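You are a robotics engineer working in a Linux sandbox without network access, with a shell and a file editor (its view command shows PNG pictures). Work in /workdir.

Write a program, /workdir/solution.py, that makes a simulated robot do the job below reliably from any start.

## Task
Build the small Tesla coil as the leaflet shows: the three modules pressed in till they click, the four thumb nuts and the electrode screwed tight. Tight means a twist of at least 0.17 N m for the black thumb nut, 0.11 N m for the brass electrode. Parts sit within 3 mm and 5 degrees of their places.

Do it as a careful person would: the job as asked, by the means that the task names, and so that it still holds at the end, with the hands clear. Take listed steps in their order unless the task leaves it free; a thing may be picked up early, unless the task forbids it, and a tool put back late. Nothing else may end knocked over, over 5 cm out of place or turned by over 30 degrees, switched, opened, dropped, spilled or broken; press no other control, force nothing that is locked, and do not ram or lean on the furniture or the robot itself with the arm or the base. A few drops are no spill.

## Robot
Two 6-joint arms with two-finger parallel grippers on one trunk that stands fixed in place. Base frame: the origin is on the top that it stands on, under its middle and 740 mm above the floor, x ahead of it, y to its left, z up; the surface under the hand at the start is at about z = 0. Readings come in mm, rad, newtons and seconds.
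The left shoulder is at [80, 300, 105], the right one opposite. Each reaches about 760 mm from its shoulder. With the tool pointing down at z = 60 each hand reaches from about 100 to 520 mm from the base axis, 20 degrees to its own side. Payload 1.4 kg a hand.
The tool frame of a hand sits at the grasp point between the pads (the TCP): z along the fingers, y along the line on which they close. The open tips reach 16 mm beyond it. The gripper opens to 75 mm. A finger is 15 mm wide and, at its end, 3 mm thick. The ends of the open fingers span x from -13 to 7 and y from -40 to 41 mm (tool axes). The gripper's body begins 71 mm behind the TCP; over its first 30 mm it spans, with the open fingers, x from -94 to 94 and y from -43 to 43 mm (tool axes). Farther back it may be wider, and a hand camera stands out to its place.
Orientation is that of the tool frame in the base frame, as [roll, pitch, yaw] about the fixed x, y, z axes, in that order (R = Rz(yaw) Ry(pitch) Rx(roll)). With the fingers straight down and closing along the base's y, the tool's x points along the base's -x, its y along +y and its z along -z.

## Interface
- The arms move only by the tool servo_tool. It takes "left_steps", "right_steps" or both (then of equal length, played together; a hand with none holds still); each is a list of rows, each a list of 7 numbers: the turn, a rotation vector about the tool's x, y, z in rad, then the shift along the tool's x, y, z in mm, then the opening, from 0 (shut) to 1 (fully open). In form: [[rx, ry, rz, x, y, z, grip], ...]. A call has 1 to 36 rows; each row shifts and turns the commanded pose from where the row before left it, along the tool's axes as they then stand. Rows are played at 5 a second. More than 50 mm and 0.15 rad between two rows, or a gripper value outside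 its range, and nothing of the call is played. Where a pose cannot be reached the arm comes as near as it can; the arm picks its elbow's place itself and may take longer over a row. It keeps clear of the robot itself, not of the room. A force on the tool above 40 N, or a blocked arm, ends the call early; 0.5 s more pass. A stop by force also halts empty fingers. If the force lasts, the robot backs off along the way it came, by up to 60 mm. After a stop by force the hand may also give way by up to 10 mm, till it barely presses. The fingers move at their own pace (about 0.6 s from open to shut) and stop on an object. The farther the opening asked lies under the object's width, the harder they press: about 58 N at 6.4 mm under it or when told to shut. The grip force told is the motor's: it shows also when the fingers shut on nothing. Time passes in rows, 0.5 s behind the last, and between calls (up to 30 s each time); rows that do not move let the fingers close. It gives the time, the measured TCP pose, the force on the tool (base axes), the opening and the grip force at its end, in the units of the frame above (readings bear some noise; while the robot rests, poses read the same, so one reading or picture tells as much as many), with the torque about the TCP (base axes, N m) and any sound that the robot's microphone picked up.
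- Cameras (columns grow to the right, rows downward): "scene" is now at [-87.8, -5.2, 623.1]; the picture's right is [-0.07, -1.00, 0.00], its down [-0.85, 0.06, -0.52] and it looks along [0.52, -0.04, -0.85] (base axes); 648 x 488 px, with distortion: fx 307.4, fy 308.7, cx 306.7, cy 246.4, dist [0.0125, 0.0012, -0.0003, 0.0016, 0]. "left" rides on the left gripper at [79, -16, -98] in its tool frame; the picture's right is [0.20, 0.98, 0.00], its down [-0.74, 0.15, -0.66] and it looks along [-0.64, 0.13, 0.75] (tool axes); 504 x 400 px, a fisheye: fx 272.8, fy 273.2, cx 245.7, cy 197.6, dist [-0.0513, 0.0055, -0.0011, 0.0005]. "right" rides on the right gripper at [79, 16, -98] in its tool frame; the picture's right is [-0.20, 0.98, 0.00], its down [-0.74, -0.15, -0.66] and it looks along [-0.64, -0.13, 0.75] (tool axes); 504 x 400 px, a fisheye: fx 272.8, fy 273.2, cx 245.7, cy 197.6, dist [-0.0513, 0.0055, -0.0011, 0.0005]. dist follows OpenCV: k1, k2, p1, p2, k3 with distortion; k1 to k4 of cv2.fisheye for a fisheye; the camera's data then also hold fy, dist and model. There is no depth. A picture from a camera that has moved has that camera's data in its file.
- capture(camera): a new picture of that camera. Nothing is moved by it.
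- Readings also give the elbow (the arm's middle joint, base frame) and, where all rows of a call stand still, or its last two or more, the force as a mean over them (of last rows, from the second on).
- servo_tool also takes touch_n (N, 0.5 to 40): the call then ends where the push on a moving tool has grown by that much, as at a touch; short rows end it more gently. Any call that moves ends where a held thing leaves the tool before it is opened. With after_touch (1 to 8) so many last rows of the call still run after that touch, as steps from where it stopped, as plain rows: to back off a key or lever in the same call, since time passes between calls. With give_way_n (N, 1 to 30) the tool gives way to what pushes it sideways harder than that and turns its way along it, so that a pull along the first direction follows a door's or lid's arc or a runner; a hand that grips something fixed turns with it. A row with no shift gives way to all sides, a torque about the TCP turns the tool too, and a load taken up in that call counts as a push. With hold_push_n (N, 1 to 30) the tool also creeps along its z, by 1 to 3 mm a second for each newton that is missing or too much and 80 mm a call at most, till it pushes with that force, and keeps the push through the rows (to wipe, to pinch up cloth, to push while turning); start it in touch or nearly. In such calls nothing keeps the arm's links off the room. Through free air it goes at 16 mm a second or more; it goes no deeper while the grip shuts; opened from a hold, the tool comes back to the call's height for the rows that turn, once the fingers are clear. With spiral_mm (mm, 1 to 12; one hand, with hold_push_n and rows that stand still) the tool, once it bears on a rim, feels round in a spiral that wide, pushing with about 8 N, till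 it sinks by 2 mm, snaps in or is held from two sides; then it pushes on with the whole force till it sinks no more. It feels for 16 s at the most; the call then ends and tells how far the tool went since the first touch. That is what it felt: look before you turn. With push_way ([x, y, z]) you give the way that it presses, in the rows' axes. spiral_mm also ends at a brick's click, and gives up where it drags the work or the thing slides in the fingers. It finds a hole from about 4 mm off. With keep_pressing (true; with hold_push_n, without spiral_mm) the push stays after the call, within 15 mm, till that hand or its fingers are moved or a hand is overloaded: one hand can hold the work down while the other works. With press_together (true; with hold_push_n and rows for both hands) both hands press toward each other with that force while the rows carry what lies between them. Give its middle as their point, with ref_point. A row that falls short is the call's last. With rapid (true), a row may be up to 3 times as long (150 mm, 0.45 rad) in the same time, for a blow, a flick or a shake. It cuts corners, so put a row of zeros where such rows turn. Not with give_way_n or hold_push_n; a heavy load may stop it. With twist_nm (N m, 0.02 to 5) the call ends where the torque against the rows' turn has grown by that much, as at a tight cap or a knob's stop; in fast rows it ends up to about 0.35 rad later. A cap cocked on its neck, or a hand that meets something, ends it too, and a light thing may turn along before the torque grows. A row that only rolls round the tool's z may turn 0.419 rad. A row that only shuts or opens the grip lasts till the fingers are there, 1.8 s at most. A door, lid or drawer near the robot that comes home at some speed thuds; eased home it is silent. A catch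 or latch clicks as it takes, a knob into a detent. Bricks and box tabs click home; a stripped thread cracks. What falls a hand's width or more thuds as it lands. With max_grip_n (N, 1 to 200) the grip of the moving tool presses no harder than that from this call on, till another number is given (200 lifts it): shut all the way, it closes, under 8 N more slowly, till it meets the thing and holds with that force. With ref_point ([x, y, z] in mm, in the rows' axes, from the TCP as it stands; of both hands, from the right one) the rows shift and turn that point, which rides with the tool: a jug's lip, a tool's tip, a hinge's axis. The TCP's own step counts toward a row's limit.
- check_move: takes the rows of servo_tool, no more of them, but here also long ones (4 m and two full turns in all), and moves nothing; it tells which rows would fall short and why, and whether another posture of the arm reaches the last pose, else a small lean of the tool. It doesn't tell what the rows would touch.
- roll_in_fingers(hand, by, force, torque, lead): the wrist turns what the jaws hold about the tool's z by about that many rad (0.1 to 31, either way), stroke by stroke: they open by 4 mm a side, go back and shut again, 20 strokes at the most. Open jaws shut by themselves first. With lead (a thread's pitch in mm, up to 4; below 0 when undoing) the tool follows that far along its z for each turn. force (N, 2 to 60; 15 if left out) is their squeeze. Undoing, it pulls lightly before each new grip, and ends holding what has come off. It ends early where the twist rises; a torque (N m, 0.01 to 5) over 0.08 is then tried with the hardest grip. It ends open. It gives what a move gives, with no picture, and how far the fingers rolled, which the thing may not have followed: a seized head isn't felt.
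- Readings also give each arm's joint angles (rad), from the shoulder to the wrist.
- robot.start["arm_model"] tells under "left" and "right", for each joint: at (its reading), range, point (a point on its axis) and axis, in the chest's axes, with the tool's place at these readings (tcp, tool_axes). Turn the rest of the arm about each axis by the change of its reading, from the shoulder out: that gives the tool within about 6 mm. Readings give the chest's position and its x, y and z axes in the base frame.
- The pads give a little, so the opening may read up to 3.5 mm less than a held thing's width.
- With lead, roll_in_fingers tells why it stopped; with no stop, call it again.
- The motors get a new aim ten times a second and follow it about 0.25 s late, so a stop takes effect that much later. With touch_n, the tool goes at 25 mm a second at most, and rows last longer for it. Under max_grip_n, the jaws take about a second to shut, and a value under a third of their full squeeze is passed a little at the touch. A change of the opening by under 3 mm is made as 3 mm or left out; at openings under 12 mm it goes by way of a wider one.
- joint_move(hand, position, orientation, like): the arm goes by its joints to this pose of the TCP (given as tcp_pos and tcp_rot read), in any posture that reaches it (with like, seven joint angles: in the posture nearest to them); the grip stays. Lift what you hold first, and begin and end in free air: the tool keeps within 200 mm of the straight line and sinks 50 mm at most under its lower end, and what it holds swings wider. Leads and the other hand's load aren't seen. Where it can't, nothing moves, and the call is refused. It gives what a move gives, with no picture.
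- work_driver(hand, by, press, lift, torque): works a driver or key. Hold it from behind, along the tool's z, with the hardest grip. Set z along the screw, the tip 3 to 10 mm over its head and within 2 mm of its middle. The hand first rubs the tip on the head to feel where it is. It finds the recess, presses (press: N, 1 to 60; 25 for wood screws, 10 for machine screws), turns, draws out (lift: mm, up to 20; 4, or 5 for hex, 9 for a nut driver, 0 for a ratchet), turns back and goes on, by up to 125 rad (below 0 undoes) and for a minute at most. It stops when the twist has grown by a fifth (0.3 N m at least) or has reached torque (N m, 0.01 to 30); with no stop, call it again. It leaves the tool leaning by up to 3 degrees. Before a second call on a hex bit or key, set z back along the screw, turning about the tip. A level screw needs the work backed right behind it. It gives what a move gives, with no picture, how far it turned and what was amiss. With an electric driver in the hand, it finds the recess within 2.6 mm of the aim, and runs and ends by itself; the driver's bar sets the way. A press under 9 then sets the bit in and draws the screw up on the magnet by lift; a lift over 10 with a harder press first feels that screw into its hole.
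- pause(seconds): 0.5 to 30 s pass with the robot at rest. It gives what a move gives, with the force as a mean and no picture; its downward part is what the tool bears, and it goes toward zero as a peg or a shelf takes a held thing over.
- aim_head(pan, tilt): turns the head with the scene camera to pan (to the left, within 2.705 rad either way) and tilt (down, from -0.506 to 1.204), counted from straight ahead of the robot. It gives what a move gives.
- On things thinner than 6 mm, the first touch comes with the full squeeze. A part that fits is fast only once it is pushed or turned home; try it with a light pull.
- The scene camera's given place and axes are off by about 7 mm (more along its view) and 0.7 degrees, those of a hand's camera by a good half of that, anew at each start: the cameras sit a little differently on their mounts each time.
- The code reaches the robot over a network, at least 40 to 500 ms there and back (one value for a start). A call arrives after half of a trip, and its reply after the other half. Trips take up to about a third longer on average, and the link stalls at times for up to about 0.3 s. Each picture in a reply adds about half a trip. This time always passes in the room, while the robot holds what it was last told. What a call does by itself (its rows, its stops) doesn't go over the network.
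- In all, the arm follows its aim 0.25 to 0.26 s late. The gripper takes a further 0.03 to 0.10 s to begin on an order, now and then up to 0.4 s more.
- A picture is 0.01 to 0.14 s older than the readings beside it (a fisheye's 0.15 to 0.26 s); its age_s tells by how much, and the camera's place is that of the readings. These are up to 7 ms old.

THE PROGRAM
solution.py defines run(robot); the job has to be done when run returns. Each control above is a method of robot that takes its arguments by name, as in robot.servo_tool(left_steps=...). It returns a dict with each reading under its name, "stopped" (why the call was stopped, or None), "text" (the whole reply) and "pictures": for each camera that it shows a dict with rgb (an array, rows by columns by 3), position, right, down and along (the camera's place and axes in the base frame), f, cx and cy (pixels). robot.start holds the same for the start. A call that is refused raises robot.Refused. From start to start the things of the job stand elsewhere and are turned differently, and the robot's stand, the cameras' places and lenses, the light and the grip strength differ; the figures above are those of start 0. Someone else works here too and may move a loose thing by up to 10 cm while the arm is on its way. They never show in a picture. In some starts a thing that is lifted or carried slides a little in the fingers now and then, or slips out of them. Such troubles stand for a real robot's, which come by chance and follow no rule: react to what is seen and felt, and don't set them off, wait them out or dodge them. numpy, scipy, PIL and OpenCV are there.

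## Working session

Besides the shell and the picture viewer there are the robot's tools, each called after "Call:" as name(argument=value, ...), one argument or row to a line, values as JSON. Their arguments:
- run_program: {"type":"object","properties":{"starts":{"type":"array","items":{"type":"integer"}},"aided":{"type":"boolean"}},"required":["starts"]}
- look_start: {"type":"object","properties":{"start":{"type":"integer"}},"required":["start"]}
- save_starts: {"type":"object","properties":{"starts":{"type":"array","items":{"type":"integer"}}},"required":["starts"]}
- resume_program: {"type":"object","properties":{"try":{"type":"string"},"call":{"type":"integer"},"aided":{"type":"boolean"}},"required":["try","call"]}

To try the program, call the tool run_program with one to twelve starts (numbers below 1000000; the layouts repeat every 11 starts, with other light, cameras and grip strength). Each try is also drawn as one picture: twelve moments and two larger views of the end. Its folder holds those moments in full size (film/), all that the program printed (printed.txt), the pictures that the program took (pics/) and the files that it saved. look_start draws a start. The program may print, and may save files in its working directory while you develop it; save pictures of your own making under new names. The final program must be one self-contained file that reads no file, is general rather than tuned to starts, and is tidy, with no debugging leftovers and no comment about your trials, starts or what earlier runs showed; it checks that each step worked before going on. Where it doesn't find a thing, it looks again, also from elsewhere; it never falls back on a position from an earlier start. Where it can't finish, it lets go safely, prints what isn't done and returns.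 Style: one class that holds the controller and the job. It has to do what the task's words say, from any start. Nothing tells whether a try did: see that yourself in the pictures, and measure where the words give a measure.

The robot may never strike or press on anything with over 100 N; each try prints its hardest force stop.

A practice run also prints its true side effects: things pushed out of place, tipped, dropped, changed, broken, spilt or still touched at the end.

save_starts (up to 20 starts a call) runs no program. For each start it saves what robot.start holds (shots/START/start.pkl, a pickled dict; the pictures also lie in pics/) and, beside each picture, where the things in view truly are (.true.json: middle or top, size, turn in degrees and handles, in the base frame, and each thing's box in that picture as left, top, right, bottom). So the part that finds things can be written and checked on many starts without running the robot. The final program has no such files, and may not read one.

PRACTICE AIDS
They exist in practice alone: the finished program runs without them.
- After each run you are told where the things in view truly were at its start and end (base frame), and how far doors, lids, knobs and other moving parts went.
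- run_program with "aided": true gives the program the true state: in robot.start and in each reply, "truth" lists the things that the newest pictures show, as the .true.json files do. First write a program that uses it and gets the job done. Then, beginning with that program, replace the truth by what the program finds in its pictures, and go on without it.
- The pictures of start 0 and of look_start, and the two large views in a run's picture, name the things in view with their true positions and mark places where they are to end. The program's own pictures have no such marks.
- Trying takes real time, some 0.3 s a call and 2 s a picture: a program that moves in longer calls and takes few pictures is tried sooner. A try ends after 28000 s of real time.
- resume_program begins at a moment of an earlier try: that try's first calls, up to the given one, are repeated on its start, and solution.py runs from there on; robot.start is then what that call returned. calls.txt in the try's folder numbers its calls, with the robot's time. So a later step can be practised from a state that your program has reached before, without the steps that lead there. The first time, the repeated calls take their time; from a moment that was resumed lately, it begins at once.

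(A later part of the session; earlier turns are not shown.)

```bash
cd /workdir; cat dev/src/c_filter.py
```

```text
# An arm's errors: a shift and a turn at each joint, the joints' sag under gravity, and a passing wobble of the tool.
JOINT_ERRORS = np.array([(1.5, 1.5, 1.0, 0.012, 0.015, 0.02)] + [(0.6, 0.6, 0.8, 0.003, 0.003, 0.003)] * 5)
JOINT_ERRORS[np.arange(1, 6), 3 + np.array(JOINT_AXES[1:])] = 0.015, 0.015, 0.03, 0.05, 0.06
SAG = np.array([0.001, 0.002, 0.002, 0.008, 0.008, 0.001])
WOBBLE = np.array([1.0, 1.0, 1.0, 0.004, 0.004, 0.004])
LINK_WEIGHTS = (14.0, 10.0, 7.0, 9.0)


class CoilBuilder:
    """The controller and the job. A step that does not go as planned raises RuntimeError and is tried afresh."""

    def __init__(self, robot):
        self.robot = robot
        self.readings = dict(robot.start)
        chest = np.array(robot.start["chest position"])
        self.arms = {hand: read_arm(robot.start["arm_model"][hand], chest) for hand in HANDS}
        self.covariance = np.zeros((0, 0))
        self.things, self.surveyed = {}, False
        self.barred, self.inspected = [], []  # postures that the robot refused; spots at which a lost thing was not
        for hand, side in zip(HANDS, (1, -1)):
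            arm = self.arms[hand]
            arm.errors = np.zeros(48)
            arm.slot = self.new_slot(np.r_[JOINT_ERRORS.ravel(), SAG, WOBBLE])
            arm.opening, arm.held, arm.bulk, arm.outlooks = FULL_OPENING, None, wrist_and_camera(side), 0
            arm.fingers = fingers(self.readings[hand + "_width"])
            mount = inverse(self.reading(hand)) @ make_view(robot.start["pictures"][hand]).pose
            self.add(hand + " camera", None, hand, mount, (3.5, 3.5, 3.5, 0.005, 0.005, 0.005))
            self.add(hand + " fingers", None, hand, np.eye(4), np.zeros(6))
        self.add("scene camera", None, None, make_view(robot.start["pictures"]["scene"]).pose, (5, 5, 5, 0.008, 0.008, 0.008))
        for name in NAMES:
            self.add(name, kind_of(name), None, np.eye(4), np.zeros(6))
            self.things[name].lost = True
        for k, seat in enumerate(STORE):
            self.add(f"insulator {k + 1}", seat.kind, seat.parent, seat.local, (0.4, 0.4, 0.1, 0.004, 0.004, 0))

    # ------------------------------------------------------------ what is where

    def new_slot(self, sigmas):
        size = len(self.covariance)
        self.covariance = np.pad(self.covariance, (0, len(sigmas)))
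        self.covariance[size:, size:] = np.diag(np.square(sigmas))
        return slice(size, size + len(sigmas))

    def add(self, name, kind_name, parent, local, sigmas):
        """Enters a thing, or enters it afresh, with its pose in the frame of its parent (None: the room)."""
        slot = self.things[name].slot if name in self.things else self.new_slot(sigmas)
        self.covariance[slot, :], self.covariance[:, slot] = 0, 0
        self.covariance[slot, slot] = np.diag(np.square(sigmas))
        self.things[name] = SimpleNamespace(kind=kind_name, parent=parent, local=local, slot=slot, lost=False, step=None,
                                            done=False, turns=0.0)

    def loosen(self, name, sigmas):
        """Allows for a thing having moved a little."""
        slot = self.things[name].slot
        self.covariance[slot, slot] += np.diag(np.square(sigmas))

    def hand_over(self, name, parent):
        """Lets a thing ride with another parent from now on, and keeps what is known of its pose."""
        thing = self.things[name]
        pose, above = self.pose(name), self.pose(parent)
        change = np.kron(np.eye(2), above[:3, :3].T) @ self.relative_slope(name, parent)
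        transfer = np.eye(len(self.covariance))
        transfer[thing.slot] = change
        self.covariance = transfer @ self.covariance @ transfer.T
        thing.parent, thing.local = parent, inverse(above) @ pose

    def reading(self, hand):
        turn = Rotation.from_euler("xyz", self.readings[hand + "_tcp_rot"]).as_rotvec()
        return frame(self.readings[hand + "_tcp_pos"], turn)

    def arm_error(self, hand, reading):
        """The transform from a tool pose as read to the true one, and its slope by the arm's errors."""
        arm = self.arms[hand]
        links = arm_links(arm, arm_angles(arm, reading))
        places = [link[:3, 3] for link in links]
        masses = ((places[1] + places[2]) / 2, (places[2] + places[3]) / 2, places[3], carry(reading, (-44, 0, -110)))
        error, slope = np.eye(4), np.zeros((6, 48))
        for j, link in enumerate(links[:6] + [reading]):
            turn = link[:3, :3]
            lever = np.block([[turn, cross_matrix(link[:3, 3]) @ turn], [np.zeros((3, 3)), turn]])
            own = slice(6 * j, 6 * j + 6) if j < 6 else slice(42, 48)
            step, slope[:, own] = arm.errors[own].copy(), lever
            if j < 6:
                moment = sum(weight * (mass - places[j]) for weight, mass, last in zip(LINK_WEIGHTS, masses, (1, 2, 3, 5))
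                             if last >= j) / 1000
                torque = turn[:, JOINT_AXES[j]] @ (-moment[1], moment[0], 0)
                step[3 + JOINT_AXES[j]] += arm.errors[36 + j] * torque
                slope[:, 36 + j] = lever[:, 3 + JOINT_AXES[j]] * torque
            error = error @ link @ frame(step[:3], step[3:]) @ inverse(link)
        return error, slope

    def reading_for(self, hand, pose):
        """What the arm reads when its tool truly has this pose."""
        reading = pose
        for _ in range(3):
            reading = inverse(self.arm_error(hand, reading)[0]) @ pose
        return reading

    def pose(self, name):
        if name is None:
            return np.eye(4)
        if name in HANDS:
            arm = self.arms[name]
            key = (*self.readings[name + "_tcp_pos"], *self.readings[name + "_tcp_rot"], *arm.errors)
            if getattr(arm, "key", None) != key:
                arm.key, (error, arm.slope) = key, self.arm_error(name, self.reading(name))
                arm.pose = error @ self.reading(name)
            return arm.pose
        return self.pose(self.things[name].parent) @ self.things[name].local

    def slope(self, name):
        """How a thing moves (as a twist about the room's origin) with each unknown of the filter."""
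        if name is None or name in HANDS:
            slope = np.zeros((6, len(self.covariance)))
            if name:
                self.pose(name)
                slope[:, self.arms[name].slot] = self.arms[name].slope
            return slope
        thing = self.things[name]
        slope, turn = self.slope(thing.parent), self.pose(thing.parent)[:3, :3]
        slope[:, thing.slot] += np.block([[turn, cross_matrix(self.pose(name)[:3, 3]) @ turn], [np.zeros((3, 3)), turn]])
        return slope

    def relative_slope(self, name, other):
        """The same for the step (as nudge takes it) by which a thing moves against another."""
        slope = self.slope(name) - self.slope(other)
        slope[:3] -= cross_matrix(self.pose(name)[:3, 3]) @ slope[3:]
        return slope

    def learn(self, slope, matrix, vector, floor):
        """Takes in evidence on slope @ unknowns, given as an information matrix and vector, plus noise floor."""
        lever = self.covariance @ slope.T
        mixer = np.linalg.inv(np.eye(len(vector)) + matrix @ (slope @ lever + np.diag(np.square(floor))))
        change = lever @ mixer @ vector
        self.covariance -= lever @ mixer @ matrix @ lever.T
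        self.covariance = (self.covariance + self.covariance.T) / 2
        for arm in self.arms.values():
            arm.errors += change[arm.slot]
        for thing in self.things.values():
            thing.local = nudge(thing.local, change[thing.slot])

    def let_wobble(self, hand, travelled):
        """The passing part of an arm's error is the less known the farther the arm has gone."""
        arm, kept = self.arms[hand], np.exp(-travelled / 200)
        slot = slice(arm.slot.stop - 6, arm.slot.stop)
        arm.errors[42:] *= kept
        self.covariance[slot, :] *= kept
        self.covariance[:, slot] *= kept
        self.covariance[slot, slot] += np.diag((1 - kept * kept) * WOBBLE ** 2)

    # ------------------------------------------------------------ seeing

    def bottom(self, name):
        """The thing on the table or in a hand on which this one stands, or itself."""
        parent = self.things[name].parent
        return self.bottom(parent) if parent in NAMES else name

    def parts(self, kind_name=None):
        """The names of the things whose places are known."""
        return [name for name in NAMES if kind_name in (None, kind_of(name))
                and not self.things[name].lost and not self.things[self.bottom(name)].lost]

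    def has_heading(self, name):
        """Whether it shows how a thing is turned about the vertical."""
        return bool(KINDS[kind_of(name)].turn or self.pose(name)[2, 2] < 0.95)

    def pile(self, name):
        """The solids of a thing and of all that stands on it."""
        above = [other for other, thing in self.things.items() if thing.parent == name and not thing.lost]
        return [*self.body(name).solids] + [placed(solid, self.things[other].local) for other in above for solid in self.pile(other)]

    def body(self, name):
        thing = self.things[name]
        return KINDS[thing.kind].body if thing.kind else self.arms[thing.parent].fingers

    def arm_bodies(self, hand, angles=None):
        """An arm's column and links, without the hand, as (shape, pose)."""
        arm = self.arms[hand]
        links = arm_links(arm, arm_angles(arm, self.reading(hand)) if angles is None else angles)
        return [(COLUMN, frame(arm.foot * (1, 1, 0))), (UPPER_ARM, links[1]), (FOREARM, links[2]), (WRIST, links[3])]

    def scene(self, camera):
        """All that stands in a camera's view, as (shape, pose), and the names of its first entries."""
        names = [hand + " fingers" for hand in HANDS] + self.parts()
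        scene = [(self.body(name), self.pose(name)) for name in names] + [(MAST, np.eye(4))]
        for hand in HANDS:
            arm = self.arm_bodies(hand) + [(self.arms[hand].bulk, self.pose(hand))]
            scene += arm[:1] if hand == camera else arm
        return scene, names

    def capture(self, camera):
        view = make_view(self.robot.capture(camera=camera)["pictures"][camera])
        if camera in HANDS:  # the fingers are not to be taken for dark things
            own = [(self.arms[camera].fingers, self.pose(camera))]
            view.hues[..., 3] *= owners_of(view, self.pose(camera + " camera"), own, 4)[1] < 0
        return view

    def fit(self, view, camera, name, jump=(0,) * 6):
        """Fits one thing to a picture, allowing for a jump of these sigmas; None if it is out of sight."""
        scene, names = self.scene(camera)
        eye, slope = self.pose(camera + " camera"), self.relative_slope(name, camera + " camera")
        body, pose = scene[names.index(name)]
        pixel = np.linalg.norm(carry(pose, body.middle) - eye[:3, 3]) / view.focal[0]
        floor, moved = pixel * np.r_[0.2, 0.2, 0.2, np.full(3, 0.15 / body.reach)], slope[:, self.things[name].slot] * jump
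        fit = fit_body(view, eye, scene, names.index(name), slope @ self.covariance @ slope.T + moved @ moved.T + np.diag(floor ** 2))
        if fit is None or fit.count < 14:
            return None
        fit.slope, fit.floor, fit.good = slope, floor, bool(fit.match > 0.25 and fit.strain < 6)
        return fit

    def sight(self, view, camera, name, wary=False):
        """Learns a thing's pose from a picture; if wary, also where it has slid in the fingers or been pushed aside.

        True: seen; False: not there; None: the picture does not tell.
        """
        fit, parent = self.fit(view, camera, name), self.things[name].parent
        if wary and fit and not (fit.good and fit.match > 0.6) and parent not in NAMES:
            jump = (4, 0.3, 4, 0.01, 0.12, 0.01) if parent else (14, 14, 0, 0, 0, 0.2 * self.has_heading(name))
            wide = self.fit(view, camera, name, jump)
            gain = wide and wide.match * min(wide.count / fit.count, 1) - fit.match + 2 * (wide.fill - fit.fill)
            if wide and wide.good and wide.match > 0.35 and gain > (0.2 if fit.strain < 6 else -0.05):
                self.loosen(name, jump)
                fit = wide
        if fit and fit.good:
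            self.learn(fit.slope, fit.matrix, fit.vector, fit.floor)
        return fit and (fit.good or (None if fit.fill > 0.5 else False))

    def shot(self, view, camera, colour=None):
        """A picture with its clutter; given a colour, that includes what has it and lies on the kit's large parts."""
        eye, (scene, names) = self.pose(camera + " camera"), self.scene(camera)
        bearers = [names.index(name) for name in BEARERS if colour and name in names]
        return Shot(view, eye, scene, clutter_of(view, eye, scene, bearers, colour or TABLE))

    def likely_places(self, shot, spec):
        """Where a patch of a kind's size has its colour and stands apart, as (score, x, y), best first."""
        cell = 4.0
        xs, ys = (np.arange(low, high, cell) for low, high in WORK_AREA.T)
        grid = np.stack([*np.meshgrid(xs, ys, indexing="ij"), np.full((len(xs), len(ys)), spec.height)], -1)
        seen = read_at(shot.clutter, project(shot.view, carry(inverse(shot.camera), grid)))
        like = likeness(seen, tint(np.array(spec.colour)), 0.25)
        inner, outer, around = (cv2.GaussianBlur(image, (0, 0), k * spec.radius / cell)
                                for image, k in ((like, 0.55), (like, 1.3), (seen[..., 3], 2.0)))
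        score, places = (inner - 0.8 * outer) * (1 - around) ** 2, []
        while len(places) < 5 and score.max() > (places[0][0] / 4 if places else 0.01):
            i, j = np.unravel_index(score.argmax(), score.shape)
            places.append((score[i, j], xs[i], ys[j]))
            score[np.hypot(grid[..., 0] - xs[i], grid[..., 1] - ys[j]) < 1.2 * spec.radius] = 0
        return places

    def candidates(self, shot, kind_name):
        """Poses in which a picture may show a kind of thing standing on the table, as (score, kind, pose)."""
        spec = KINDS[kind_name]
        body = shape(*self.pile(kind_name)) if kind_name in ("rack", "base") else spec.body
        sigmas = np.array([2 + spec.radius / 4, 2 + spec.radius / 4, 0, 0, 0, 0.13 if spec.turn else 0])
        facing = yaw_of(self.pose("base")) if "base" in self.parts() else -np.pi / 2
        yaws = facing + (np.arange(-spec.turn / 2 + 0.17, spec.turn / 2, 0.35) if spec.turn else np.zeros(1))
        found = []
        for _, x, y in self.likely_places(shot, spec):
            rough = sorted((cover([shot], body, flat(x, y, 0, yaw), sigmas) for yaw in yaws), key=lambda hit: -hit[0])
            for score, pose in rough[:4]:
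                if score > 0.2:
                    score, pose = cover([shot], body, pose, sigmas / 2)
                    spread = np.diag(np.minimum(sigmas, 8) ** 2 / 4)
                    fit = fit_body(shot.view, shot.camera, shot.scene + [(body, pose)], len(shot.scene), spread)
                    if fit and fit.count > 8:
                        found.append((score * (0.3 + fit.match), kind_name, nudge(pose, fit.step)))
        return found

    def search(self, view, camera, names):
        """Looks all over a picture for things that stand on the table and enters those that it finds."""
        shot = self.shot(view, camera)
        found = [hit for kind_name in dict.fromkeys(map(kind_of, names)) for hit in self.candidates(shot, kind_name)]
        for score, kind_name, pose in sorted(found, key=lambda hit: -hit[0]):
            spec, (scene, known) = KINDS[kind_name], self.scene(camera)
            name = next((name for name in names if kind_of(name) == kind_name and name not in known), None)
            if name and score > 0.22 and all(distance_between(spec.body, pose, *other) > (-3 if k < len(known) else 8)
                                             for k, other in enumerate(scene)):
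                self.add(name, kind_name, None, pose, (10, 10, 0.1, 0.001, 0.001, 0.1 if spec.turn else 0))
                self.sight(view, camera, name)

    def traces(self, view, camera, name):
        """Spots at which a picture shows something that may be a fallen thing, likeliest first."""
        spec, found = KINDS[kind_of(name)], []
        shot = self.shot(view, camera, spec.colour)
        eye, bearers = shot.camera[:3, 3], [(self.body(other), self.pose(other)) for other in BEARERS if other in self.parts()]
        for score, x, y in self.likely_places(shot, spec):
            ray = unit(np.array((x, y, spec.height)) - eye)
            floor = max(eye[2] + cast(bearers, eye, ray[None])[0][0] * ray[2], 0)
            spot = eye + ray * (floor + (spec.body.high - spec.body.middle).min() - eye[2]) / ray[2]
            found.append((score / (1 + (np.linalg.norm((spot - self.pose(name)[:3, 3])[:2]) / 250) ** 2), spot))
        return [spot for score, spot in sorted(found, key=lambda trace: -trace[0])]

    def recognise(self, name, shots, spot):
        """Enters a thing if close pictures show it at a spot, whichever way up, level or leaning on something."""
        kind_name, body, hits = kind_of(name), self.body(name), []
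        floor, play = max(spot[2] - (body.high - body.middle).min(), 0), 1 + KINDS[kind_name].radius / 10
        rough, fine = np.array((2 + 2.5 * play, 2 + 2.5 * play, 2, 0, 0, 0.13)), np.array((play, play, 3, 0.08, 0.08, 0.08))
        for rest in rests(kind_name):
            for yaw in headings(kind_name, rest, np.pi / 9):
                model = flat(*spot[:2], 0, yaw) @ rest
                pose = cover(shots, body, cover(shots, body, raised(model, floor), rough)[1], fine)[1]
                match, worth, pose = fit_to_all(shots, body, pose, fine)
                worth += 3 * sum(pin_evidence(shot, body, pose, *PINS[kind_name]) for shot in shots if kind_name in PINS)
                hits.append((worth, match, pose, levelled(name, pose, model)))
        _, match, pose, level = max(hits, key=lambda hit: hit[0])
        on_table = abs(carry(pose, body.middle)[2] - carry(level, body.middle)[2]) < 4 and pose[2, :3] @ level[2, :3] > 0.992
        if match > 0.4:
            self.add(name, kind_name, None, level if on_table else pose, np.zeros(6))
            self.loosen(name, (0, 0, 0.3, 0.005, 0.005, 0) if on_table else (0, 0, 1.5, 0.04, 0.04, 0))
            self.doubt(name, 3)

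    def search_leaflet(self, view):
        """Finds the leaflet by its foot and lower sides, where paper borders on the table's green."""
        along, up = np.linspace(-195, 195, 14), np.linspace(10, 110, 7)
        inner, outer = (np.vstack([np.c_[along, np.full((14, 2), foot)]] + [np.c_[0 * up + x, 0.36 * up - 96, up] for x in (-side, side)])
                        for foot, side in (((-93, 8), 202), ((-106, 0), 218)))
        green = greenness(cv2.blur(view.rgb, (3, 3))).astype(np.float32)
        best, to_camera = flat(580, 0, 0, -np.pi / 2), inverse(self.pose("scene camera"))
        for scale, count in ((1, 9000), (0.25, 2000), (0.06, 1000)):
            poses = nudged_many(best, np.random.default_rng(0).normal(size=(count, 6)) * scale * (70, 140, 0, 0, 0, 0.25))
            inside, outside = (read_at(green, project(view, carry_many(to_camera @ poses, points)))[..., 0] for points in (inner, outer))
            score = (outside * (1 - inside)).mean(1)
            best = poses[score.argmax()]
        if score.max() > 0.5:
            self.add("leaflet", "leaflet", None, best, (6, 6, 0.1, 0.001, 0.001, 0.03))

    def study(self, view, camera, *names):
        """Learns from the named things in a picture and from some that are near. Tells for each what sight tells."""
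        eye = self.pose(camera + " camera")[:3, 3]
        marks = [name for name in self.parts() if name not in (*names, "leaflet", "bridge") and self.things[name].parent not in HANDS]
        marks.sort(key=lambda name: np.linalg.norm(self.pose(name)[:3, 3] - eye) / np.sqrt(self.body(name).reach))
        if not self.arms[camera].held:
            self.sight(view, camera, camera + " fingers")
        return {name: self.sight(view, camera, name, name in names) for name in (*names, *marks[:6])}

    def look(self, hand, *names):
        return self.study(self.capture(hand), hand, *names)
```

```bash
cd /workdir; cat dev/src/d_motion.py; cat dev/src/f_screw.py
```

```text
    # ------------------------------------------------------------ moving

    def command(self, control, **arguments):
        """Calls the robot and keeps its readings."""
        before = {hand: self.reading(hand) for hand in HANDS}
        reply = getattr(self.robot, control)(**arguments)
        self.readings.update(reply)
        for hand in HANDS:
            self.let_wobble(hand, span(gap(self.reading(hand), before[hand])))
            self.arms[hand].fingers = fingers(round(self.readings[hand + "_width"], 1))
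            name = self.arms[hand].held
            if name and self.readings[hand + "_width"] < self.arms[hand].held_width / 2:
                self.arms[hand].held = None
                self.hand_over(name, None)
                self.things[name].lost = True
                raise RuntimeError(f"the {name} slipped out of the fingers")
        return reply

    def rows(self, hand, readings, pace):
        """Servo rows that lead through the given readings by at most pace mm each."""
        rows, last = [], self.reading(hand)
        for reading in readings:
            origin, step = last, gap(reading, last)
            count = int(max(np.linalg.norm(step[:3]) / pace, np.linalg.norm(step[3:]) * 330 / pace)) + 1
            for k in range(1, count + 1):
                pose = nudge(origin, step * k / count)
                local, last = inverse(last) @ pose, pose
                rows.append([*map(float, turn_of(local)), *map(float, local[:3, 3]), self.arms[hand].opening / FULL_OPENING])
        return rows

    def follow(self, hand, readings, pace=40.0, opening=None, **options):
        """Sets a hand's opening, if one is given, and moves it through the readings; ends early where the robot stops."""
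        rows = []
        if opening is not None:
            self.arms[hand].opening = float(np.clip(opening, 0, FULL_OPENING))
            rows = [[0.0] * 6 + [self.arms[hand].opening / FULL_OPENING]]
        rows += self.rows(hand, readings, pace)
        for first in range(0, len(rows), 36):
            reply = self.command("servo_tool", **{hand + "_steps": rows[first:first + 36]}, **options)
            if reply["stopped"]:
                break
        return reply

    def glide(self, hand, pose, pace=20.0, **options):
        """Moves the tool straight to a true pose."""
        return self.follow(hand, [self.reading_for(hand, pose)], pace, **options)

    def settle(self, hand, pose, tolerance, **options):
        """Glides to a true pose and corrects what friction leaves of the way."""
        for _ in range(3):
            if span(gap(pose, self.pose(hand)) * (1, 1, 0.4, 0.3, 0.3, 0.3)) < tolerance:
                return
            reply = self.glide(hand, pose, 15.0, **options)
            if reply["stopped"]:
                raise RuntimeError(f"the {hand} hand met something")
            if any("out of reach" in key for key in reply) and span(gap(pose, self.pose(hand))) > 4:
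                self.barred.append((hand, self.angles(hand, pose)))
                raise RuntimeError(f"the {hand} hand cannot reach there")

    def check_grip(self, hand, name, width):
        if abs(self.readings[hand + "_width"] - width + 1.5) > 4:
            raise RuntimeError(f"the fingers missed the {name}")

    def angles(self, hand, pose=None):
        """The joint angles as read now, or for a true tool pose."""
        return arm_angles(self.arms[hand], self.reading(hand) if pose is None else self.reading_for(hand, pose))

    def obstacles(self, hand, leave_out=None, parked=False):
        """All that a hand must keep clear of, as (shape, pose, extra distance); the other hand as it is, or parked."""
        other = HANDS[hand == "left"]
        tool = self.rest_pose(other) if parked else self.pose(other)
        robot = self.arm_bodies(other, self.angles(other, tool)) + [(self.arms[other].bulk, tool)]
        things = [(self.body(name), self.pose(name), 10 * (name == "secondary" and not self.things[name].parent))
                  for name in self.parts() if name not in (leave_out, self.arms[hand].held)]
        return things + [(self.arms[other].fingers, tool, 0), (MAST, np.eye(4), 5)] + [(*body, 20) for body in robot]

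    def clearance(self, hand, angles, obstacles, opening, load=None):
        """The least distances of an arm at these angles from anything and from itself; a load is (shape, pose in the tool)."""
        reading = arm_links(self.arms[hand], angles)[-1]
        tool = self.arm_error(hand, reading)[0] @ reading
        column, upper, *links = self.arm_bodies(hand, angles)
        front = [(fingers(round(opening)), tool), (self.arms[hand].bulk, tool)] + ([(load[0], tool @ load[1])] if load else [])
        least = from_itself = min(distance_between(*body, *own, 60) for body in front for own in (column, upper))
        middles = np.array([carry(pose, body.middle) for body, pose, _ in obstacles])
        reaches = np.array([body.reach + extra for body, _, extra in obstacles])
        for body, pose in front + links + [upper]:
            for k in np.flatnonzero(np.linalg.norm(middles - carry(pose, body.middle), axis=1) - reaches - body.reach < least):
                other, other_pose, extra = obstacles[k]
                least = min(least, distance_between(body, pose, other, other_pose, max(least, 0) + extra) - extra)
        return least, from_itself

    def travel(self, hand, pose):
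        """Takes the tool to a true pose through free air: briskly where there is a wide way, else slowly."""
        for margin, pace in ((24, 35.0 if self.arms[hand].held else 45.0), (11, 18.0)):
            way = self.find_way(hand, self.angles(hand), self.angles(hand, pose), margin)
            if way:
                if self.follow(hand, way, pace)["stopped"] or span(gap(pose, self.pose(hand))) > 25:
                    raise RuntimeError(f"the {hand} hand did not get through")
                return
        raise RuntimeError(f"the {hand} hand has no free way")

    def find_way(self, hand, start, end, margin):
        """The readings along a short way between two postures that keeps a margin, less near its ends; or None."""
        arm, obstacles = self.arms[hand], self.obstacles(hand) + [(TABLE_TOP, np.eye(4), 0)]
        load = (self.body(arm.held), self.things[arm.held].local) if arm.held else None
        opening = self.readings[hand + "_width"] if arm.held else max(self.readings[hand + "_width"], arm.opening)
        ends = [(arm_links(arm, angles)[-1], self.clearance(hand, angles, obstacles, opening, load)[0]) for angles in (start, end)]
        postures = np.array([start, end, *detours(arm, start, end)])

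        @cache
        def free(*angles):
            reading = arm_links(arm, angles)[-1]
            needed = min(margin, *[room - 2 + span(gap(reading, at)) * margin / 160 for at, room in ends])
            return self.clearance(hand, np.array(angles), obstacles, opening, load)[0] >= needed

        def leg(first, second):
            count = int(np.abs((postures[second] - postures[first]) * JOINT_LEVERS).sum() / (margin + 8)) + 2
            return np.linspace(postures[first], postures[second], count)[1:]

        costs, random = np.linalg.norm((postures[:, None] - postures) * JOINT_LEVERS, axis=2) + 25, np.random.default_rng(0)
        for _ in range(600):
            before, way = dijkstra(costs, indices=1, return_predecessors=True)[1], [0]
            if before[0] < 0:
                break
            while way[-1] != 1:
                way.append(before[way[-1]])
            blocked = [k for k in way[1:-1] if not free(*postures[k])]
            costs[blocked], costs[:, blocked] = np.inf, np.inf
            for pair in () if blocked else zip(way, way[1:]):
                if not all(free(*angles) for angles in random.permutation(leg(*pair))):
                    costs[pair] = costs[pair[::-1]] = np.inf
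                    costs[list(pair)] += 8
                    break
            else:
                if not blocked:
                    return thinned([[arm_links(arm, angles)[-1] for angles in leg(*pair)] for pair in zip(way, way[1:])])
        return None

    def rest_pose(self, hand, place=RESTS[0]):
        x, y, z, yaw, lean = place
        side = 1 if hand == "left" else -1
        return flat(x, side * y, z) @ tool_turn(side * yaw, lean)

    def park(self, hand, place=RESTS[0]):
        if span(gap(self.rest_pose(hand, place), self.pose(hand))) > 45:
            self.travel(hand, self.rest_pose(hand, place))

    # ------------------------------------------------------------ screwing

    def plan_steadying(self, hand, name):
        """The tool's pose in the secondary's frame from which a hand holds it under the toroid."""
        obstacles, best = self.obstacles(hand, name) + [(TABLE_TOP, np.eye(4), 0)], (np.inf, None)
        for yaw, height, lean in product(np.arange(0, 6.28, np.pi / 18), (42, 48), np.radians((84, 89))):
            tool = flat(0, 0, height) @ tool_turn(yaw, lean) @ flat(0, 0, -10)
            ends = [self.angles(hand, self.pose(name) @ tool @ flat(0, 0, -back)) for back in np.linspace(0, STAND_OFF, 4)]
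            room = min(joint_room(self.arms[hand], angles) for angles in ends)
            cost = 0.1 / room + 0.3 * abs(ends[0][4])
            if room > 0.04 and cost < best[0]:
                least, own = np.min([self.clearance(hand, angles, obstacles, 60) for angles in ends], axis=0)
                cost += 10 / least + max(20 - own, 0) / 5 if least > 1 else np.inf
                best = min(best, (cost, tool), key=lambda option: option[0])
        if best[1] is None:
            raise RuntimeError(f"the {hand} hand cannot hold the {name}")
        return best[1]

    def steady(self, hand, name):
        """Holds the secondary from the side, for it would turn with the electrode."""
        tool = self.plan_steadying(hand, name)
        self.arms[hand].opening = 60.0
        self.travel(hand, self.pose(name) @ tool @ flat(0, 0, -STAND_OFF))
        for back, tolerance in ((42, 2.5), (0, 1.8), (0, 1.2)):
            self.confirm(hand, name)
            self.settle(hand, self.pose(name) @ tool @ flat(0, 0, -back), tolerance, touch_n=15)
        self.follow(hand, [], opening=0, max_grip_n=30)
        self.check_grip(hand, name, KINDS[name].widths[0])
        self.loosen(name, (0.5, 0.5, 0.3, 0.02, 0.02, 0))

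    def back_away(self, hand):
        self.glide(hand, self.pose(hand) @ flat(0, 0, -STAND_OFF), opening=60)

    def plan_strokes(self, name, seat, hands):
        """The hand, the grip and the longest run of spins through which it can turn a thing on its seat."""
        pose, spins, options = self.seat_pose(seat), np.arange(2 * np.pi, -2 * np.pi, -np.pi / 24), []

        def longest(free):
            runs = [[k for k, _ in run] for good, run in groupby(enumerate(free), lambda entry: entry[1]) if good]
            return max(runs, key=len, default=[])

        for hand, grip in product(hands, grips(seat.kind)):
            ends = [[self.angles(hand, pose @ flat(0, 0, height, spin) @ grip.tool) for height in (0, 10)] for spin in spins[:48]] * 2
            run = longest([min(joint_room(self.arms[hand], angles) for angles in pair) > 0.06 for pair in ends])
            options.append((len(run) / (1 + grip.cost), hand, grip, run, ends))
        best = SimpleNamespace(worth=0)
        for most, hand, grip, run, ends in sorted(options, key=lambda option: -option[0]):
            if most > best.worth:
                obstacles = [(body, at, min(extra, 10)) for body, at, extra in self.obstacles(hand, name, parked=len(hands) > 1)]
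                rooms = [self.clearance(hand, ends[k][0], obstacles, grip.width + 12) for k in run]
                run = [run[k] for k in longest([least > 0 and own > 15 for least, own in rooms])]
                if len(run) / (1 + grip.cost) > best.worth:
                    best = SimpleNamespace(worth=len(run) / (1 + grip.cost), hand=hand, grip=grip, spins=spins[run])
        if best.worth < 2:
            raise RuntimeError(f"no hand can turn the {name}")
        best.back = flat(0, 0, KINDS[seat.kind].tips - self.body(name).high[2] - 18)
        best.entry = max(best.spins, key=lambda spin: min(0.3, joint_room(
            self.arms[best.hand], self.angles(best.hand, self.over_thread(name, seat, best.grip, spin) @ best.back))))
        return best

    def over_thread(self, name, seat, grip, spin):
        """The tool's pose that grips a thing on its thread, spun about that."""
        return self.seat_pose(seat) @ flat(0, 0, max(self.offset(name, seat)[2], 0), spin) @ grip.tool

    def turn_tight(self, name, seat, plan):
        """Turns a thing down its thread, stroke by stroke, till it holds against the seat's twist."""
        hand, grip, (first, last), thing = plan.hand, plan.grip, plan.spins[[0, -1]], self.things[name]

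        def spin_now():
            spin = yaw_of(inverse(self.seat_pose(seat)) @ self.pose(hand) @ inverse(grip.tool))
            return (first + last) / 2 + wrap(spin - (first + last) / 2)

        def sweep(spin, stride, **options):
            spins = np.linspace(spin_now(), spin, int(abs(spin - spin_now()) / stride) + 2)[1:]
            poses = [self.over_thread(name, seat, grip, spin) for spin in spins]
            return self.follow(hand, [self.reading_for(hand, pose) for pose in poses], 140.0, rapid=True, **options)

        snug = False
        for stroke in range(int(2 * np.pi * (seat.thread + 2) / PITCH / (first - last)) + 6):
            sweep(first, 0.4, opening=grip.width + 14)
            if stroke % 3 == 0 or snug:
                self.loosen(name, (0.1, 0.1, 0.4, 0, 0, 0))
                self.look(hand, name)
                self.settle(hand, self.over_thread(name, seat, grip, first), 1.8)
            if snug:
                reply = sweep(max(first - 0.7, last), 0.025, opening=0, max_grip_n=200, twist_nm=seat.twist)
            else:
                reply = sweep(last, 0.3, opening=0, max_grip_n=35, twist_nm=0.15 + 0.15 * seat.twist)
            self.check_grip(hand, name, grip.width)
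            thing.local[2, 3] = max(thing.local[2, 3] - (first - spin_now()) * PITCH / (2 * np.pi), seat.local[2, 3])
            thing.turns += (first - spin_now()) / (2 * np.pi)
            stiff, twist = "torque" in (reply["stopped"] or ""), reply[hand + "_moment"][2]
            down = self.offset(name, seat)[2] < seat.thread / 2 + 0.7 or thing.turns * PITCH > seat.thread / 2
            thing.done = snug and down and (stiff or twist > seat.twist + 0.05)
            if thing.done:
                break
            snug = stiff or twist > 0.14
        sweep(plan.entry, 0.4, opening=grip.width + 14)
        self.glide(hand, self.pose(hand) @ plan.back)
        if not thing.done:
            raise RuntimeError(f"the {name} does not get tight")

    def screw(self, seat):
        """Screws the thing on a seat tight."""
        name = self.on_seat(seat)
        plan = self.plan_strokes(name, seat, HANDS)
        hand, other, loose_parent = plan.hand, HANDS[plan.hand == "left"], seat.parent == "secondary"
        self.park(other)
        self.arms[hand].opening = plan.grip.width + 14
        if loose_parent:
            self.travel(hand, self.over_thread(name, seat, plan.grip, plan.entry) @ plan.back)
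            self.steady(other, seat.parent)
            plan = self.plan_strokes(name, seat, [hand])
        self.travel(hand, self.over_thread(name, seat, plan.grip, plan.entry) @ plan.back)
        self.confirm(hand, name)
        self.settle(hand, self.over_thread(name, seat, plan.grip, plan.entry), 1.8, touch_n=15)
        self.turn_tight(name, seat, plan)
        if loose_parent:
            self.back_away(other)

    # ------------------------------------------------------------ the job

    def free_hands(self):
        """Opens the fingers, unless they carry something, and draws the hands back a little."""
        for hand, arm in self.arms.items():
            pose = self.pose(hand)
            if pose[2, 3] < 300 and pose[2, 2] > -0.25 and not arm.held:
                self.back_away(hand)
            elif pose[2, 3] < 300:
                opening = None if arm.held else max(arm.opening, self.readings[hand + "_width"] + 14 * (arm.opening == 0))
                self.glide(hand, raised(pose, 25), opening=opening)

    def attempt(self, action, *arguments):
        """Runs an action, and frees the hands if it meets a setback. Tells whether it went well."""
        try:
            action(*arguments)
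            return True
        except (RuntimeError, self.robot.Refused) as setback:
            self.report(f"Setback: {setback}.")
        with suppress(RuntimeError, self.robot.Refused):
            self.free_hands()
        return False

    def report(self, text):
        print(text)

    def to_do(self):
        """The seats that are not done, in the leaflet's order."""
        return [seat for seat in SEATS if not (self.on_seat(seat) and self.things[self.on_seat(seat)].done)]

    def empty_hands(self):
        for hand, arm in self.arms.items():
            if arm.held:
                self.put_down(hand)

    def advance(self):
        """Goes on with the job from wherever it stands."""
        self.survey()
        self.empty_hands()
        while seats := self.to_do():
            (self.screw if self.on_seat(seats[0]) else self.fill)(seats[0])

    def withdraw(self):
        self.empty_hands()
        for hand in HANDS:
            self.park(hand)

    def build(self):
        self.raise_hands()
        left = []  # how many seats were not done at each setback
        while not self.attempt(self.advance):
            left.append(len(self.to_do()))
            if len(left) - left.index(min(left)) > 6:
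                break
        any(self.attempt(self.withdraw) for _ in range(3))
        undone = [f"{seat.kind} not {'tight' if self.on_seat(seat) else 'in place'}" for seat in self.to_do()]
        self.report("Not done: " + ", ".join(undone) + "." if undone else "The coil is built.")


def run(robot):
    CoilBuilder(robot).build()
```

```bash
cd /workdir; cat dev/src/e_job.py
```

```text
    # ------------------------------------------------------------ finding the kit

    def raise_hands(self):
        """Lifts both hands from where they start to where they hide little."""
        rows = {}
        for hand in HANDS:
            start = self.reading(hand)
            up = flat(*start[:3, 3] + (0, 0, 70)) @ tool_turn(0, 0.35)
            way = [raised(start, 15), up, self.rest_pose(hand, (280, 300, 300, 0, 0.8)), self.rest_pose(hand)]
            rows[hand + "_steps"] = self.rows(hand, way, 35.0)
        longest = max(map(len, rows.values()))
        self.command("servo_tool", **{key: steps + [[0.0] * 6 + [1.0]] * (longest - len(steps)) for key, steps in rows.items()})

    def missing(self):
        return [name for name in NAMES if self.things[name].lost]

    def enter(self, name, seat, spin=0.0):
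        """Enters a thing as resting on a seat."""
        self.add(name, seat.kind, seat.parent, seat.local @ flat(0, 0, seat.thread, spin), (0.3, 0.3, 1.5, 0.004, 0.004, 0.004))
        self.things[name].step, self.things[name].done = seat.step, not seat.twist

    def search_seat(self, view, camera, name, seat):
        """Looks whether a lost thing rests on a seat. A module that has not clicked there counts as loose."""
        if all(np.linalg.norm(self.offset(other, seat)) > 9 for other in self.parts(seat.kind)):
            before = self.things[name]
            self.enter(name, seat._replace(step=before.step) if seat.kind in SOCKETS else seat)
            self.loosen(name, (0, 0, seat.thread, 0, 0, 0))
            fit = self.fit(view, camera, name)
            if not (fit and fit.good and fit.match > 0.33):
                self.things[name] = before

    def search_missing(self, view, camera):
        """Seeks in a picture all that has no known place: on the seat that is next, on the rack and on the table.

        What was lost during the job may have toppled, so a hand goes to look closely at any trace of it.
        """
        if "leaflet" in self.missing() and camera == "scene":
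            self.search_leaflet(view)
        for seat in self.to_do()[:1] + STORE:
            name = next((name for name in self.missing() if kind_of(name) == seat.kind), None)
            if name and seat.parent in self.parts():
                self.search_seat(view, camera, name, seat)
        for kinds in (("base", "deck", "rack"), ("toroid", "secondary", "primary"), (*SOCKETS, "insulator", "electrode", "collar", "nut")):
            names = [name for name in self.missing() if kind_of(name) in kinds and not (self.surveyed and kind_of(name) in TOPPLES)]
            if names:
                self.search(view, camera, names)
        fallen = [name for name in self.missing() if self.surveyed and KINDS[kind_of(name)].widths]
        for name, spot in [(name, spot) for name in fallen for spot in self.traces(view, camera, name)[:3]]:
            if name in self.missing() and all(other != name or np.linalg.norm(spot - at) > 20 for other, at in self.inspected):
                self.inspected.append((name, spot))
                self.attempt(self.inspect, name, spot)

    def survey(self):
        """Finds what is missing: with the head's camera, the hands moved out of its way, then with the hands' own.

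        A hand's first looks at the kit also tell how far off its readings are.
        """
        self.inspected = []
        for place in RESTS:
            if self.missing():
                for hand in HANDS:
                    self.park(hand, place)
                self.search_missing(self.capture("scene"), "scene")
        for (hand, arm), outlook in product(self.arms.items(), OUTLOOKS):
            if not arm.held and (arm.outlooks < 2 or set(self.missing()) - {"leaflet"}):
                self.attempt(self.look_out, hand, *outlook)
        self.surveyed = True

    def look_out(self, hand, swing, roll):
        """Looks over the table with a hand's camera, from as low as is safe."""
        arm, side = self.arms[hand], 1 if hand == "left" else -1
        self.park(HANDS[hand == "left"])
        for (height, lean), out in product(((150, 0), (195, 0.2), (240, 0.4))[2 * ("secondary" in self.missing()):], (240, 200, 280)):
            pose = flat(*arm.foot[:2], height, side * swing) @ flat(out, 0) @ tool_turn(0, lean) @ flat(0, 0, 0, -side * roll)
            angles = self.angles(hand, pose)
            if joint_room(arm, angles) > 0.04 and self.clearance(hand, angles, self.obstacles(hand), arm.opening)[0] > 35:
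                self.travel(hand, pose)
                view, arm.outlooks = self.capture(hand), arm.outlooks + 1
                self.study(view, hand)
                return self.search_missing(view, hand)

    def viewpoints(self, spot, distance):
        """A hand and two poses, well apart, from which its camera sees a spot."""
        options = []
        for hand, lean, yaw in product(HANDS, (0, 0.35, 0.7), np.arange(0, 6.28, np.pi / 6)):
            pose = frame(spot) @ tool_turn(yaw, lean) @ flat(0, 0, -distance)
            room = joint_room(self.arms[hand], self.angles(hand, pose))
            if room > 0.04 and not self.arms[hand].held:
                options.append((lean + 0.1 / room, hand, pose, carry(pose, self.things[hand + " camera"].local[:3, 3])))
        things, chosen = [(self.body(name), self.pose(name)) for name in self.parts()], []
        for _, hand, pose, eye in sorted(options, key=lambda option: option[0]):
            if chosen and (hand != chosen[0][0] or np.linalg.norm(eye - chosen[0][2]) < 100):
                continue
            if cast(things, eye, unit(spot - eye)[None])[0][0] > np.linalg.norm(spot - eye) - 10 and min(self.clearance(
                    hand, self.angles(hand, pose), self.obstacles(hand, parked=True), FULL_OPENING)) > 15:
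                chosen.append((hand, pose, eye))
        return [choice[:2] for choice in chosen[:2]]

    def inspect(self, name, spot):
        """Looks closely from two sides whether a lost thing is at a spot."""
        shots = []
        for hand, pose in self.viewpoints(spot, 50 + self.body(name).reach):
            self.park(HANDS[hand == "left"])
            self.travel(hand, pose)
            view = self.capture(hand)
            self.study(view, hand)
            shots.append(self.shot(view, hand, KINDS[kind_of(name)].colour))
        if shots:
            self.recognise(name, shots, spot)

    def check_table(self):
        """Looks whether the things on the table still stand where they stood, and enters anew those that are elsewhere."""
        view = self.capture("scene")
        for name in self.parts():
            thing = self.things[name]
            fit = thing.parent is None and name != "leaflet" and self.fit(view, "scene", name)
            if fit and not fit.good and fit.fill < 0.5:
                thing.lost = True
                self.search(view, "scene", [name])
                thing.lost = False

    def confirm(self, hand, name, *others):
        """Looks at a thing. If it is not where it was, it counts as lost; so does its whole pile, if none of that is seen."""
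        seen = self.look(hand, name, *others)
        firm = any(seen[other] for other in seen if self.bottom(other) == self.bottom(name))
        if seen[name] is False and not (firm and name == self.bottom(name)):
            self.things[name if firm else self.bottom(name)].lost = True
            raise RuntimeError(f"the {name} is not where it was")

    def doubt(self, name, distance):
        """Allows for a thing having been pushed over the table."""
        name = self.bottom(name)
        turn = distance / (30 + self.body(name).reach) if self.has_heading(name) else 0
        self.loosen(name, (distance, distance, 0, 0, 0, turn))

    # ------------------------------------------------------------ choosing hands and grips

    def holds(self, hand, grip, poses, rise):
        """Those of a thing's poses at which a hand's joints allow this grip, as (cost, pose), cheapest first."""
        arm, found = self.arms[hand], []
        for pose in poses:
            tool = pose @ grip.tool
            if tool[2, 2] < -0.4 and joint_room(arm, arm_angles(arm, tool)) > -0.1 and all(
                    carry(tool, body.corners)[..., 2].min() > least for body, least in ((fingers(grip.opening), 2), (arm.bulk, 5))):
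                low, high = (self.angles(hand, raised(tool, height)) for height in (0, rise))
                room = min(joint_room(arm, low), joint_room(arm, high))
                if room > 0.03 and all(other != hand or np.abs(low - angles).max() > 0.15 for other, angles in self.barred):
                    found.append((0.03 / room + 0.15 * abs(low[5]) + 0.5 * abs(low[4]), pose))
        return sorted(found, key=lambda hold: hold[0])

    def best_hold(self, hand, name, grip, holds, rise):
        """The cheapest of the holds that leaves room for the hand on its way down."""
        obstacles, best = self.obstacles(hand, name, parked=True), (np.inf, None)
        for cost, pose in holds:
            if cost >= best[0]:
                break
            rooms = np.full(2, np.inf)
            for height in (0, rise / 2, rise):
                if rooms[0] > 1:
                    angles = self.angles(hand, raised(pose @ grip.tool, height))
                    rooms = np.minimum(rooms, self.clearance(hand, angles, obstacles, grip.width + 16))
            cost += 3 / rooms[0] + max(20 - rooms[1], 0) / 5 if rooms[0] > 1 else np.inf
            if cost < best[0]:
                best = (cost, pose)
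        return best

    def plan(self, name, source, goals, entry=0):
        """The best hand and grip to take a thing from a pose to one of some others, or None."""
        rise = KINDS[kind_of(name)].rise + (0 if upright(source) else 12)
        rises, options, best = (rise, max(rise, entry + HOVER)), [], None
        for hand, grip in product(HANDS, (grips if upright(source) else slanting_grips)(kind_of(name))):
            takes = self.holds(hand, grip, alike(name, source), rises[0])
            puts = self.holds(hand, grip, goals, rises[1]) if takes else []
            if puts:
                options.append((grip.cost + takes[0][0] + puts[0][0], hand, grip, takes, puts))
        for least, hand, grip, takes, puts in sorted(options, key=lambda option: option[0]):
            if best and least >= best.cost:
                break
            take = self.best_hold(hand, name, grip, takes, rises[0])
            put = self.best_hold(hand, name, grip, puts, rises[1]) if take[0] < np.inf else take
            if grip.cost + take[0] + put[0] < (best.cost if best else np.inf):
                best = SimpleNamespace(cost=grip.cost + take[0] + put[0], name=name, hand=hand, grip=grip, take=take[1],
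                                       put=put[1], rise=rises[0])
        return best

    def plan_seating(self, name, source, seat):
        return self.plan(name, source, alike(name, self.seat_pose(seat)), seat.entry) if upright(source) else None

    def room_for(self, name, pose):
        """How far a thing would be from all else on the table."""
        others = [(self.body(other), self.pose(other)) for other in self.parts() if other != name]
        others += [self.arm_bodies(hand)[0] for hand in HANDS]
        return min(distance_between(self.body(name), pose, *other, 60) for other in others)

    def free_places(self, name, goal):
        """Free places for a thing on the table, those first that the hands reach well on its way to a goal."""
        source, places = self.pose(name), []
        for x, y in product(range(140, 440, 30), range(-360, 361, 30)):
            pose = flat(x, y, 0, yaw_of(goal))
            room = self.room_for(name, pose)
            reaches = [[np.linalg.norm(at[:2, 3] - self.arms[hand].foot[:2]) for at in (source, goal, pose)] for hand in HANDS]
            strain = sum(max(abs(min(reaches, key=lambda reach: reach[end])[2] - 270), 80) for end in (0, 1))
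            if room > 20:
                places.append((strain + 2000 / room + np.linalg.norm(pose[:3, 3] - source[:3, 3]) / 10, pose))
        return [pose for _, pose in sorted(places, key=lambda place: place[0])]

    def ways_to_rest(self, name, place, rest):
        """The poses in which a thing has room to rest so at a place."""
        poses = [place @ flat(0, 0, 0, yaw) @ rest for yaw in np.arange(0, 6.28, np.pi / 6)]
        return [pose @ flat(0, 0, 0, spin) for pose in poses if upright(rest) or self.room_for(name, pose) > 20
                for spin in ((0,) if upright(rest) else (0, np.pi))]

    def plan_stopover(self, name, seat):
        """The plan to set a thing on a place of the table from which it can be taken to its seat, or None."""
        best = (np.inf, None)
        for tried, pose in enumerate(self.free_places(name, self.seat_pose(seat))[:30]):
            first = self.plan(name, self.pose(name), alike(name, pose))
            second = first and self.plan_seating(name, pose, seat)
            if second and first.cost + second.cost < best[0]:
                best = (first.cost + second.cost, first)
            if best[0] < 3 + tried / 2:
                break
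        return best[1]

    def plan_righting(self, name, seat):
        """The plan to stand a toppled thing up on the table, or else to lay it so that this can be done next; or None."""
        steep = [grip for grip in slanting_grips(kind_of(name)) if -0.75 < grip.tool[2, 2] < -0.65]

        def handy(pose):
            return any(cost < 1 and self.best_hold(hand, name, grip, [(cost, at)], HOVER)[0] < 2 for hand, grip in product(HANDS, steep)
                       for cost, at in self.holds(hand, grip, alike(name, pose), 2 * HOVER))

        places = self.free_places(name, self.seat_pose(seat))
        for rest, first in product(rests(kind_of(name))[:3], (0, 24)):
            goals = [pose for place in places[first:first + 24:3] for pose in self.ways_to_rest(name, place, rest)]
            plan = self.plan(name, self.pose(name), goals if upright(rest) else list(filter(handy, goals)))
            if plan:
                return plan
        return None

    # ------------------------------------------------------------ taking and placing

    def take(self, plan):
        """Goes to a thing, looking on the way down, grips it and lifts it."""
        name, hand, grip, arm = plan.name, plan.hand, plan.grip, self.arms[plan.hand]

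        def aim(height):
            return raised(spun_like(name, self.pose(name), plan.take) @ grip.tool, height)

        self.park(HANDS[hand == "left"])
        arm.opening = grip.opening
        self.travel(hand, aim(plan.rise))
        for height, tolerance, doubt in ((plan.rise - HOVER + 8, 2.5, 3.0), (0, 1.8, 1.0), (0, 1.2, 0.5)):
            self.doubt(name, doubt)
            self.confirm(hand, name)
            if np.linalg.norm(gap(aim(0), self.pose(hand))[:2]) > (25 if height else 12):
                raise RuntimeError(f"the {name} has been moved")
            self.settle(hand, aim(height), tolerance, touch_n=15)
        thing = self.things[name]
        thing.local = thing.local @ inverse(self.pose(name)) @ spun_like(name, self.pose(name), plan.take)
        self.follow(hand, [], opening=0, max_grip_n=200)
        thing.lost = True  # unless the fingers have it
        self.check_grip(hand, name, grip.width)
        thing.lost, arm.held, arm.held_width = False, name, grip.width
        self.hand_over(name, hand)
        self.centre_in_fingers(name, grip)
        self.glide(hand, raised(self.pose(hand), plan.rise))

    def centre_in_fingers(self, name, grip):
        """The pads have pushed a thing to their middle and turned it parallel to them."""
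        thing = self.things[name]
        step = gap(inverse(grip.tool), thing.local)
        thing.local = nudge(thing.local, step * (0, 0, 0, 1, 0, 1), np.zeros(3))
        thing.local[1, 3] = inverse(grip.tool)[1, 3]
        self.loosen(name, (0.4, 0.6, 0.4, 0.005, 0.01, 0.005))

    def seat_pose(self, seat):
        return self.pose(seat.parent) @ seat.local

    def offset(self, name, seat):
        """Where a thing's foot is from its seat, in the axes of the seat's parent."""
        return (inverse(self.pose(seat.parent)) @ self.pose(name) - seat.local)[:3, 3]

    def over_seat(self, name, seat, model, height):
        """The tool's pose that holds a thing so far over the mouth of its seat."""
        up = (seat.entry + height) * self.pose(seat.parent)[:3, 2]
        return frame(up) @ spun_like(name, self.seat_pose(seat), model) @ inverse(self.things[name].local)

    def line_up(self, hand, seat, model):
        """Brings the held thing by sight from over its seat to just short of it."""
        name = self.arms[hand].held
        for height, tolerance, doubt in ((8, 2.0, 1.0), (3, 1.0, 0.3), (3, 0.9, 0.2)):
            self.loosen(name, doubt * np.array((1, 0.3, 1, 0.003, 0.02, 0.003)))
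            if seat.parent:
                self.doubt(seat.parent, doubt)
                self.confirm(hand, seat.parent, name)
            else:
                self.look(hand, name)
            self.settle(hand, self.over_seat(name, seat, model, height), tolerance)

    def press(self, hand, force, rows=3, **options):
        """Pushes straight down with a force."""
        way = [float(v) for v in -self.pose(hand)[2, :3]]
        still = [[0.0] * 6 + [self.arms[hand].opening / FULL_OPENING]] * rows
        return self.command("servo_tool", **{hand + "_steps": still}, hold_push_n=force, push_way=way, **options)

    def ease(self, hand):
        """Takes the strain out of an arm that bears on something: a stop at a touch sets its aim to where it is."""
        self.glide(hand, raised(self.pose(hand), -3), 1.0, touch_n=0.5)

    def lower(self, hand, seat):
        """Lowers the held thing onto its seat, feeling round where it lands on the rim. Tells whether it got there."""
        name, clicks = self.arms[hand].held, seat.parent and seat.kind in SOCKETS

        def height():
            return self.offset(name, seat)[2] - seat.thread

        for _ in range(3):
            before = height()
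            self.press(hand, 3, min(int(before / 3) + 4, 36))
            if height() > before - 3 or height() < 3.5:
                break
        heard = ""
        if seat.parent and height() > 4:
            reply = self.press(hand, 28 if clicks else 10, spiral_mm=3)
            heard = reply.get("heard") or ""
            if not reply["stopped"]:
                self.ease(hand)
        if clicks and "snap" not in heard and height() < 4.5:
            heard = self.press(hand, 30, 10).get("heard") or ""
            self.press(hand, 1, 5)
        return "snap" in heard if clicks else height() < 4

    def let_go(self, hand, seat):
        """Leaves the held thing on its seat, lifts the hand and looks whether the thing stays."""
        name, self.arms[hand].held = self.arms[hand].held, None
        if seat.parent:
            self.enter(name, seat, yaw_of(spun_like(name, np.eye(4), inverse(self.seat_pose(seat)) @ self.pose(name))))
        else:
            self.add(name, seat.kind, None, levelled(name, self.pose(name), seat.local), (0, 0, 0.1, 0.001, 0.001, 0))
            self.doubt(name, 2)
        rise = max(KINDS[seat.kind].rise, seat.entry - seat.thread - KINDS[seat.kind].tips + HOVER) + 12 * (not seat.parent)
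        self.glide(hand, raised(self.pose(hand), rise), opening=self.readings[hand + "_width"] + 15)
        self.confirm(hand, name)
        if seat.parent and self.offset(name, seat)[2] > seat.thread + 3.5:
            self.things[name].step = None
            raise RuntimeError(f"the {name} is not all the way down")

    def place(self, hand, seat, model):
        """Carries the held thing to a seat or a place on the table, where it is to stand like the model."""
        name = self.arms[hand].held
        self.travel(hand, self.over_seat(name, seat, model, HOVER))
        for _ in range(3):
            self.line_up(hand, seat, model)
            if self.lower(hand, seat):
                return self.let_go(hand, seat)
            self.glide(hand, self.over_seat(name, seat, model, 15))
        raise RuntimeError(f"the {name} does not go in")

    def put_down(self, hand):
        """Sets what a hand holds on a free place of the table, upright if it can."""
        name = self.arms[hand].held
        grip = Grip(inverse(self.things[name].local), self.arms[hand].held_width, self.arms[hand].held_width, 0)
        self.park(HANDS[hand == "left"])
        for rest, place in product(rests(kind_of(name)), self.free_places(name, self.rest_pose(hand))[:60]):
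            cost, pose = self.best_hold(hand, name, grip, self.holds(hand, grip, self.ways_to_rest(name, place, rest), HOVER), HOVER)
            if cost < 4:
                return self.place(hand, Seat(kind_of(name), None, pose, 0), pose)
        raise RuntimeError(f"there is no place to set the {name} down")

    def on_seat(self, seat):
        """The thing that has been put on a seat, or None."""
        return next((name for name in self.parts(seat.kind) if self.things[name].step == seat.step), None)

    def fill(self, seat):
        """Puts a thing on a seat, by way of the table where it has toppled or no one hand can do it."""
        for _ in range(5):
            self.check_table()
            loose = [name for name in self.parts(seat.kind) if self.things[name].step is None]
            if not loose or seat.parent not in self.parts():
                raise RuntimeError(f"the {seat.parent if loose else seat.kind} is not to be seen")
            loose.sort(key=lambda name: (upright(self.pose(name)), np.linalg.norm(self.offset(name, seat))))
            plan, goal = None if upright(self.pose(loose[0])) else self.plan_righting(loose[0], seat), None
            if not plan:
                plan = next(filter(None, (self.plan_seating(name, self.pose(name), seat) for name in loose)), None)
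                goal = plan and seat
            plan = plan or next(filter(None, (self.plan_stopover(name, seat) for name in loose if upright(self.pose(name)))), None)
            if not plan:
                break
            self.take(plan)
            self.place(plan.hand, goal or Seat(seat.kind, None, plan.put, 0), plan.put)
            if goal:
                return
        raise RuntimeError(f"no hand can take a {seat.kind} to its place")
```

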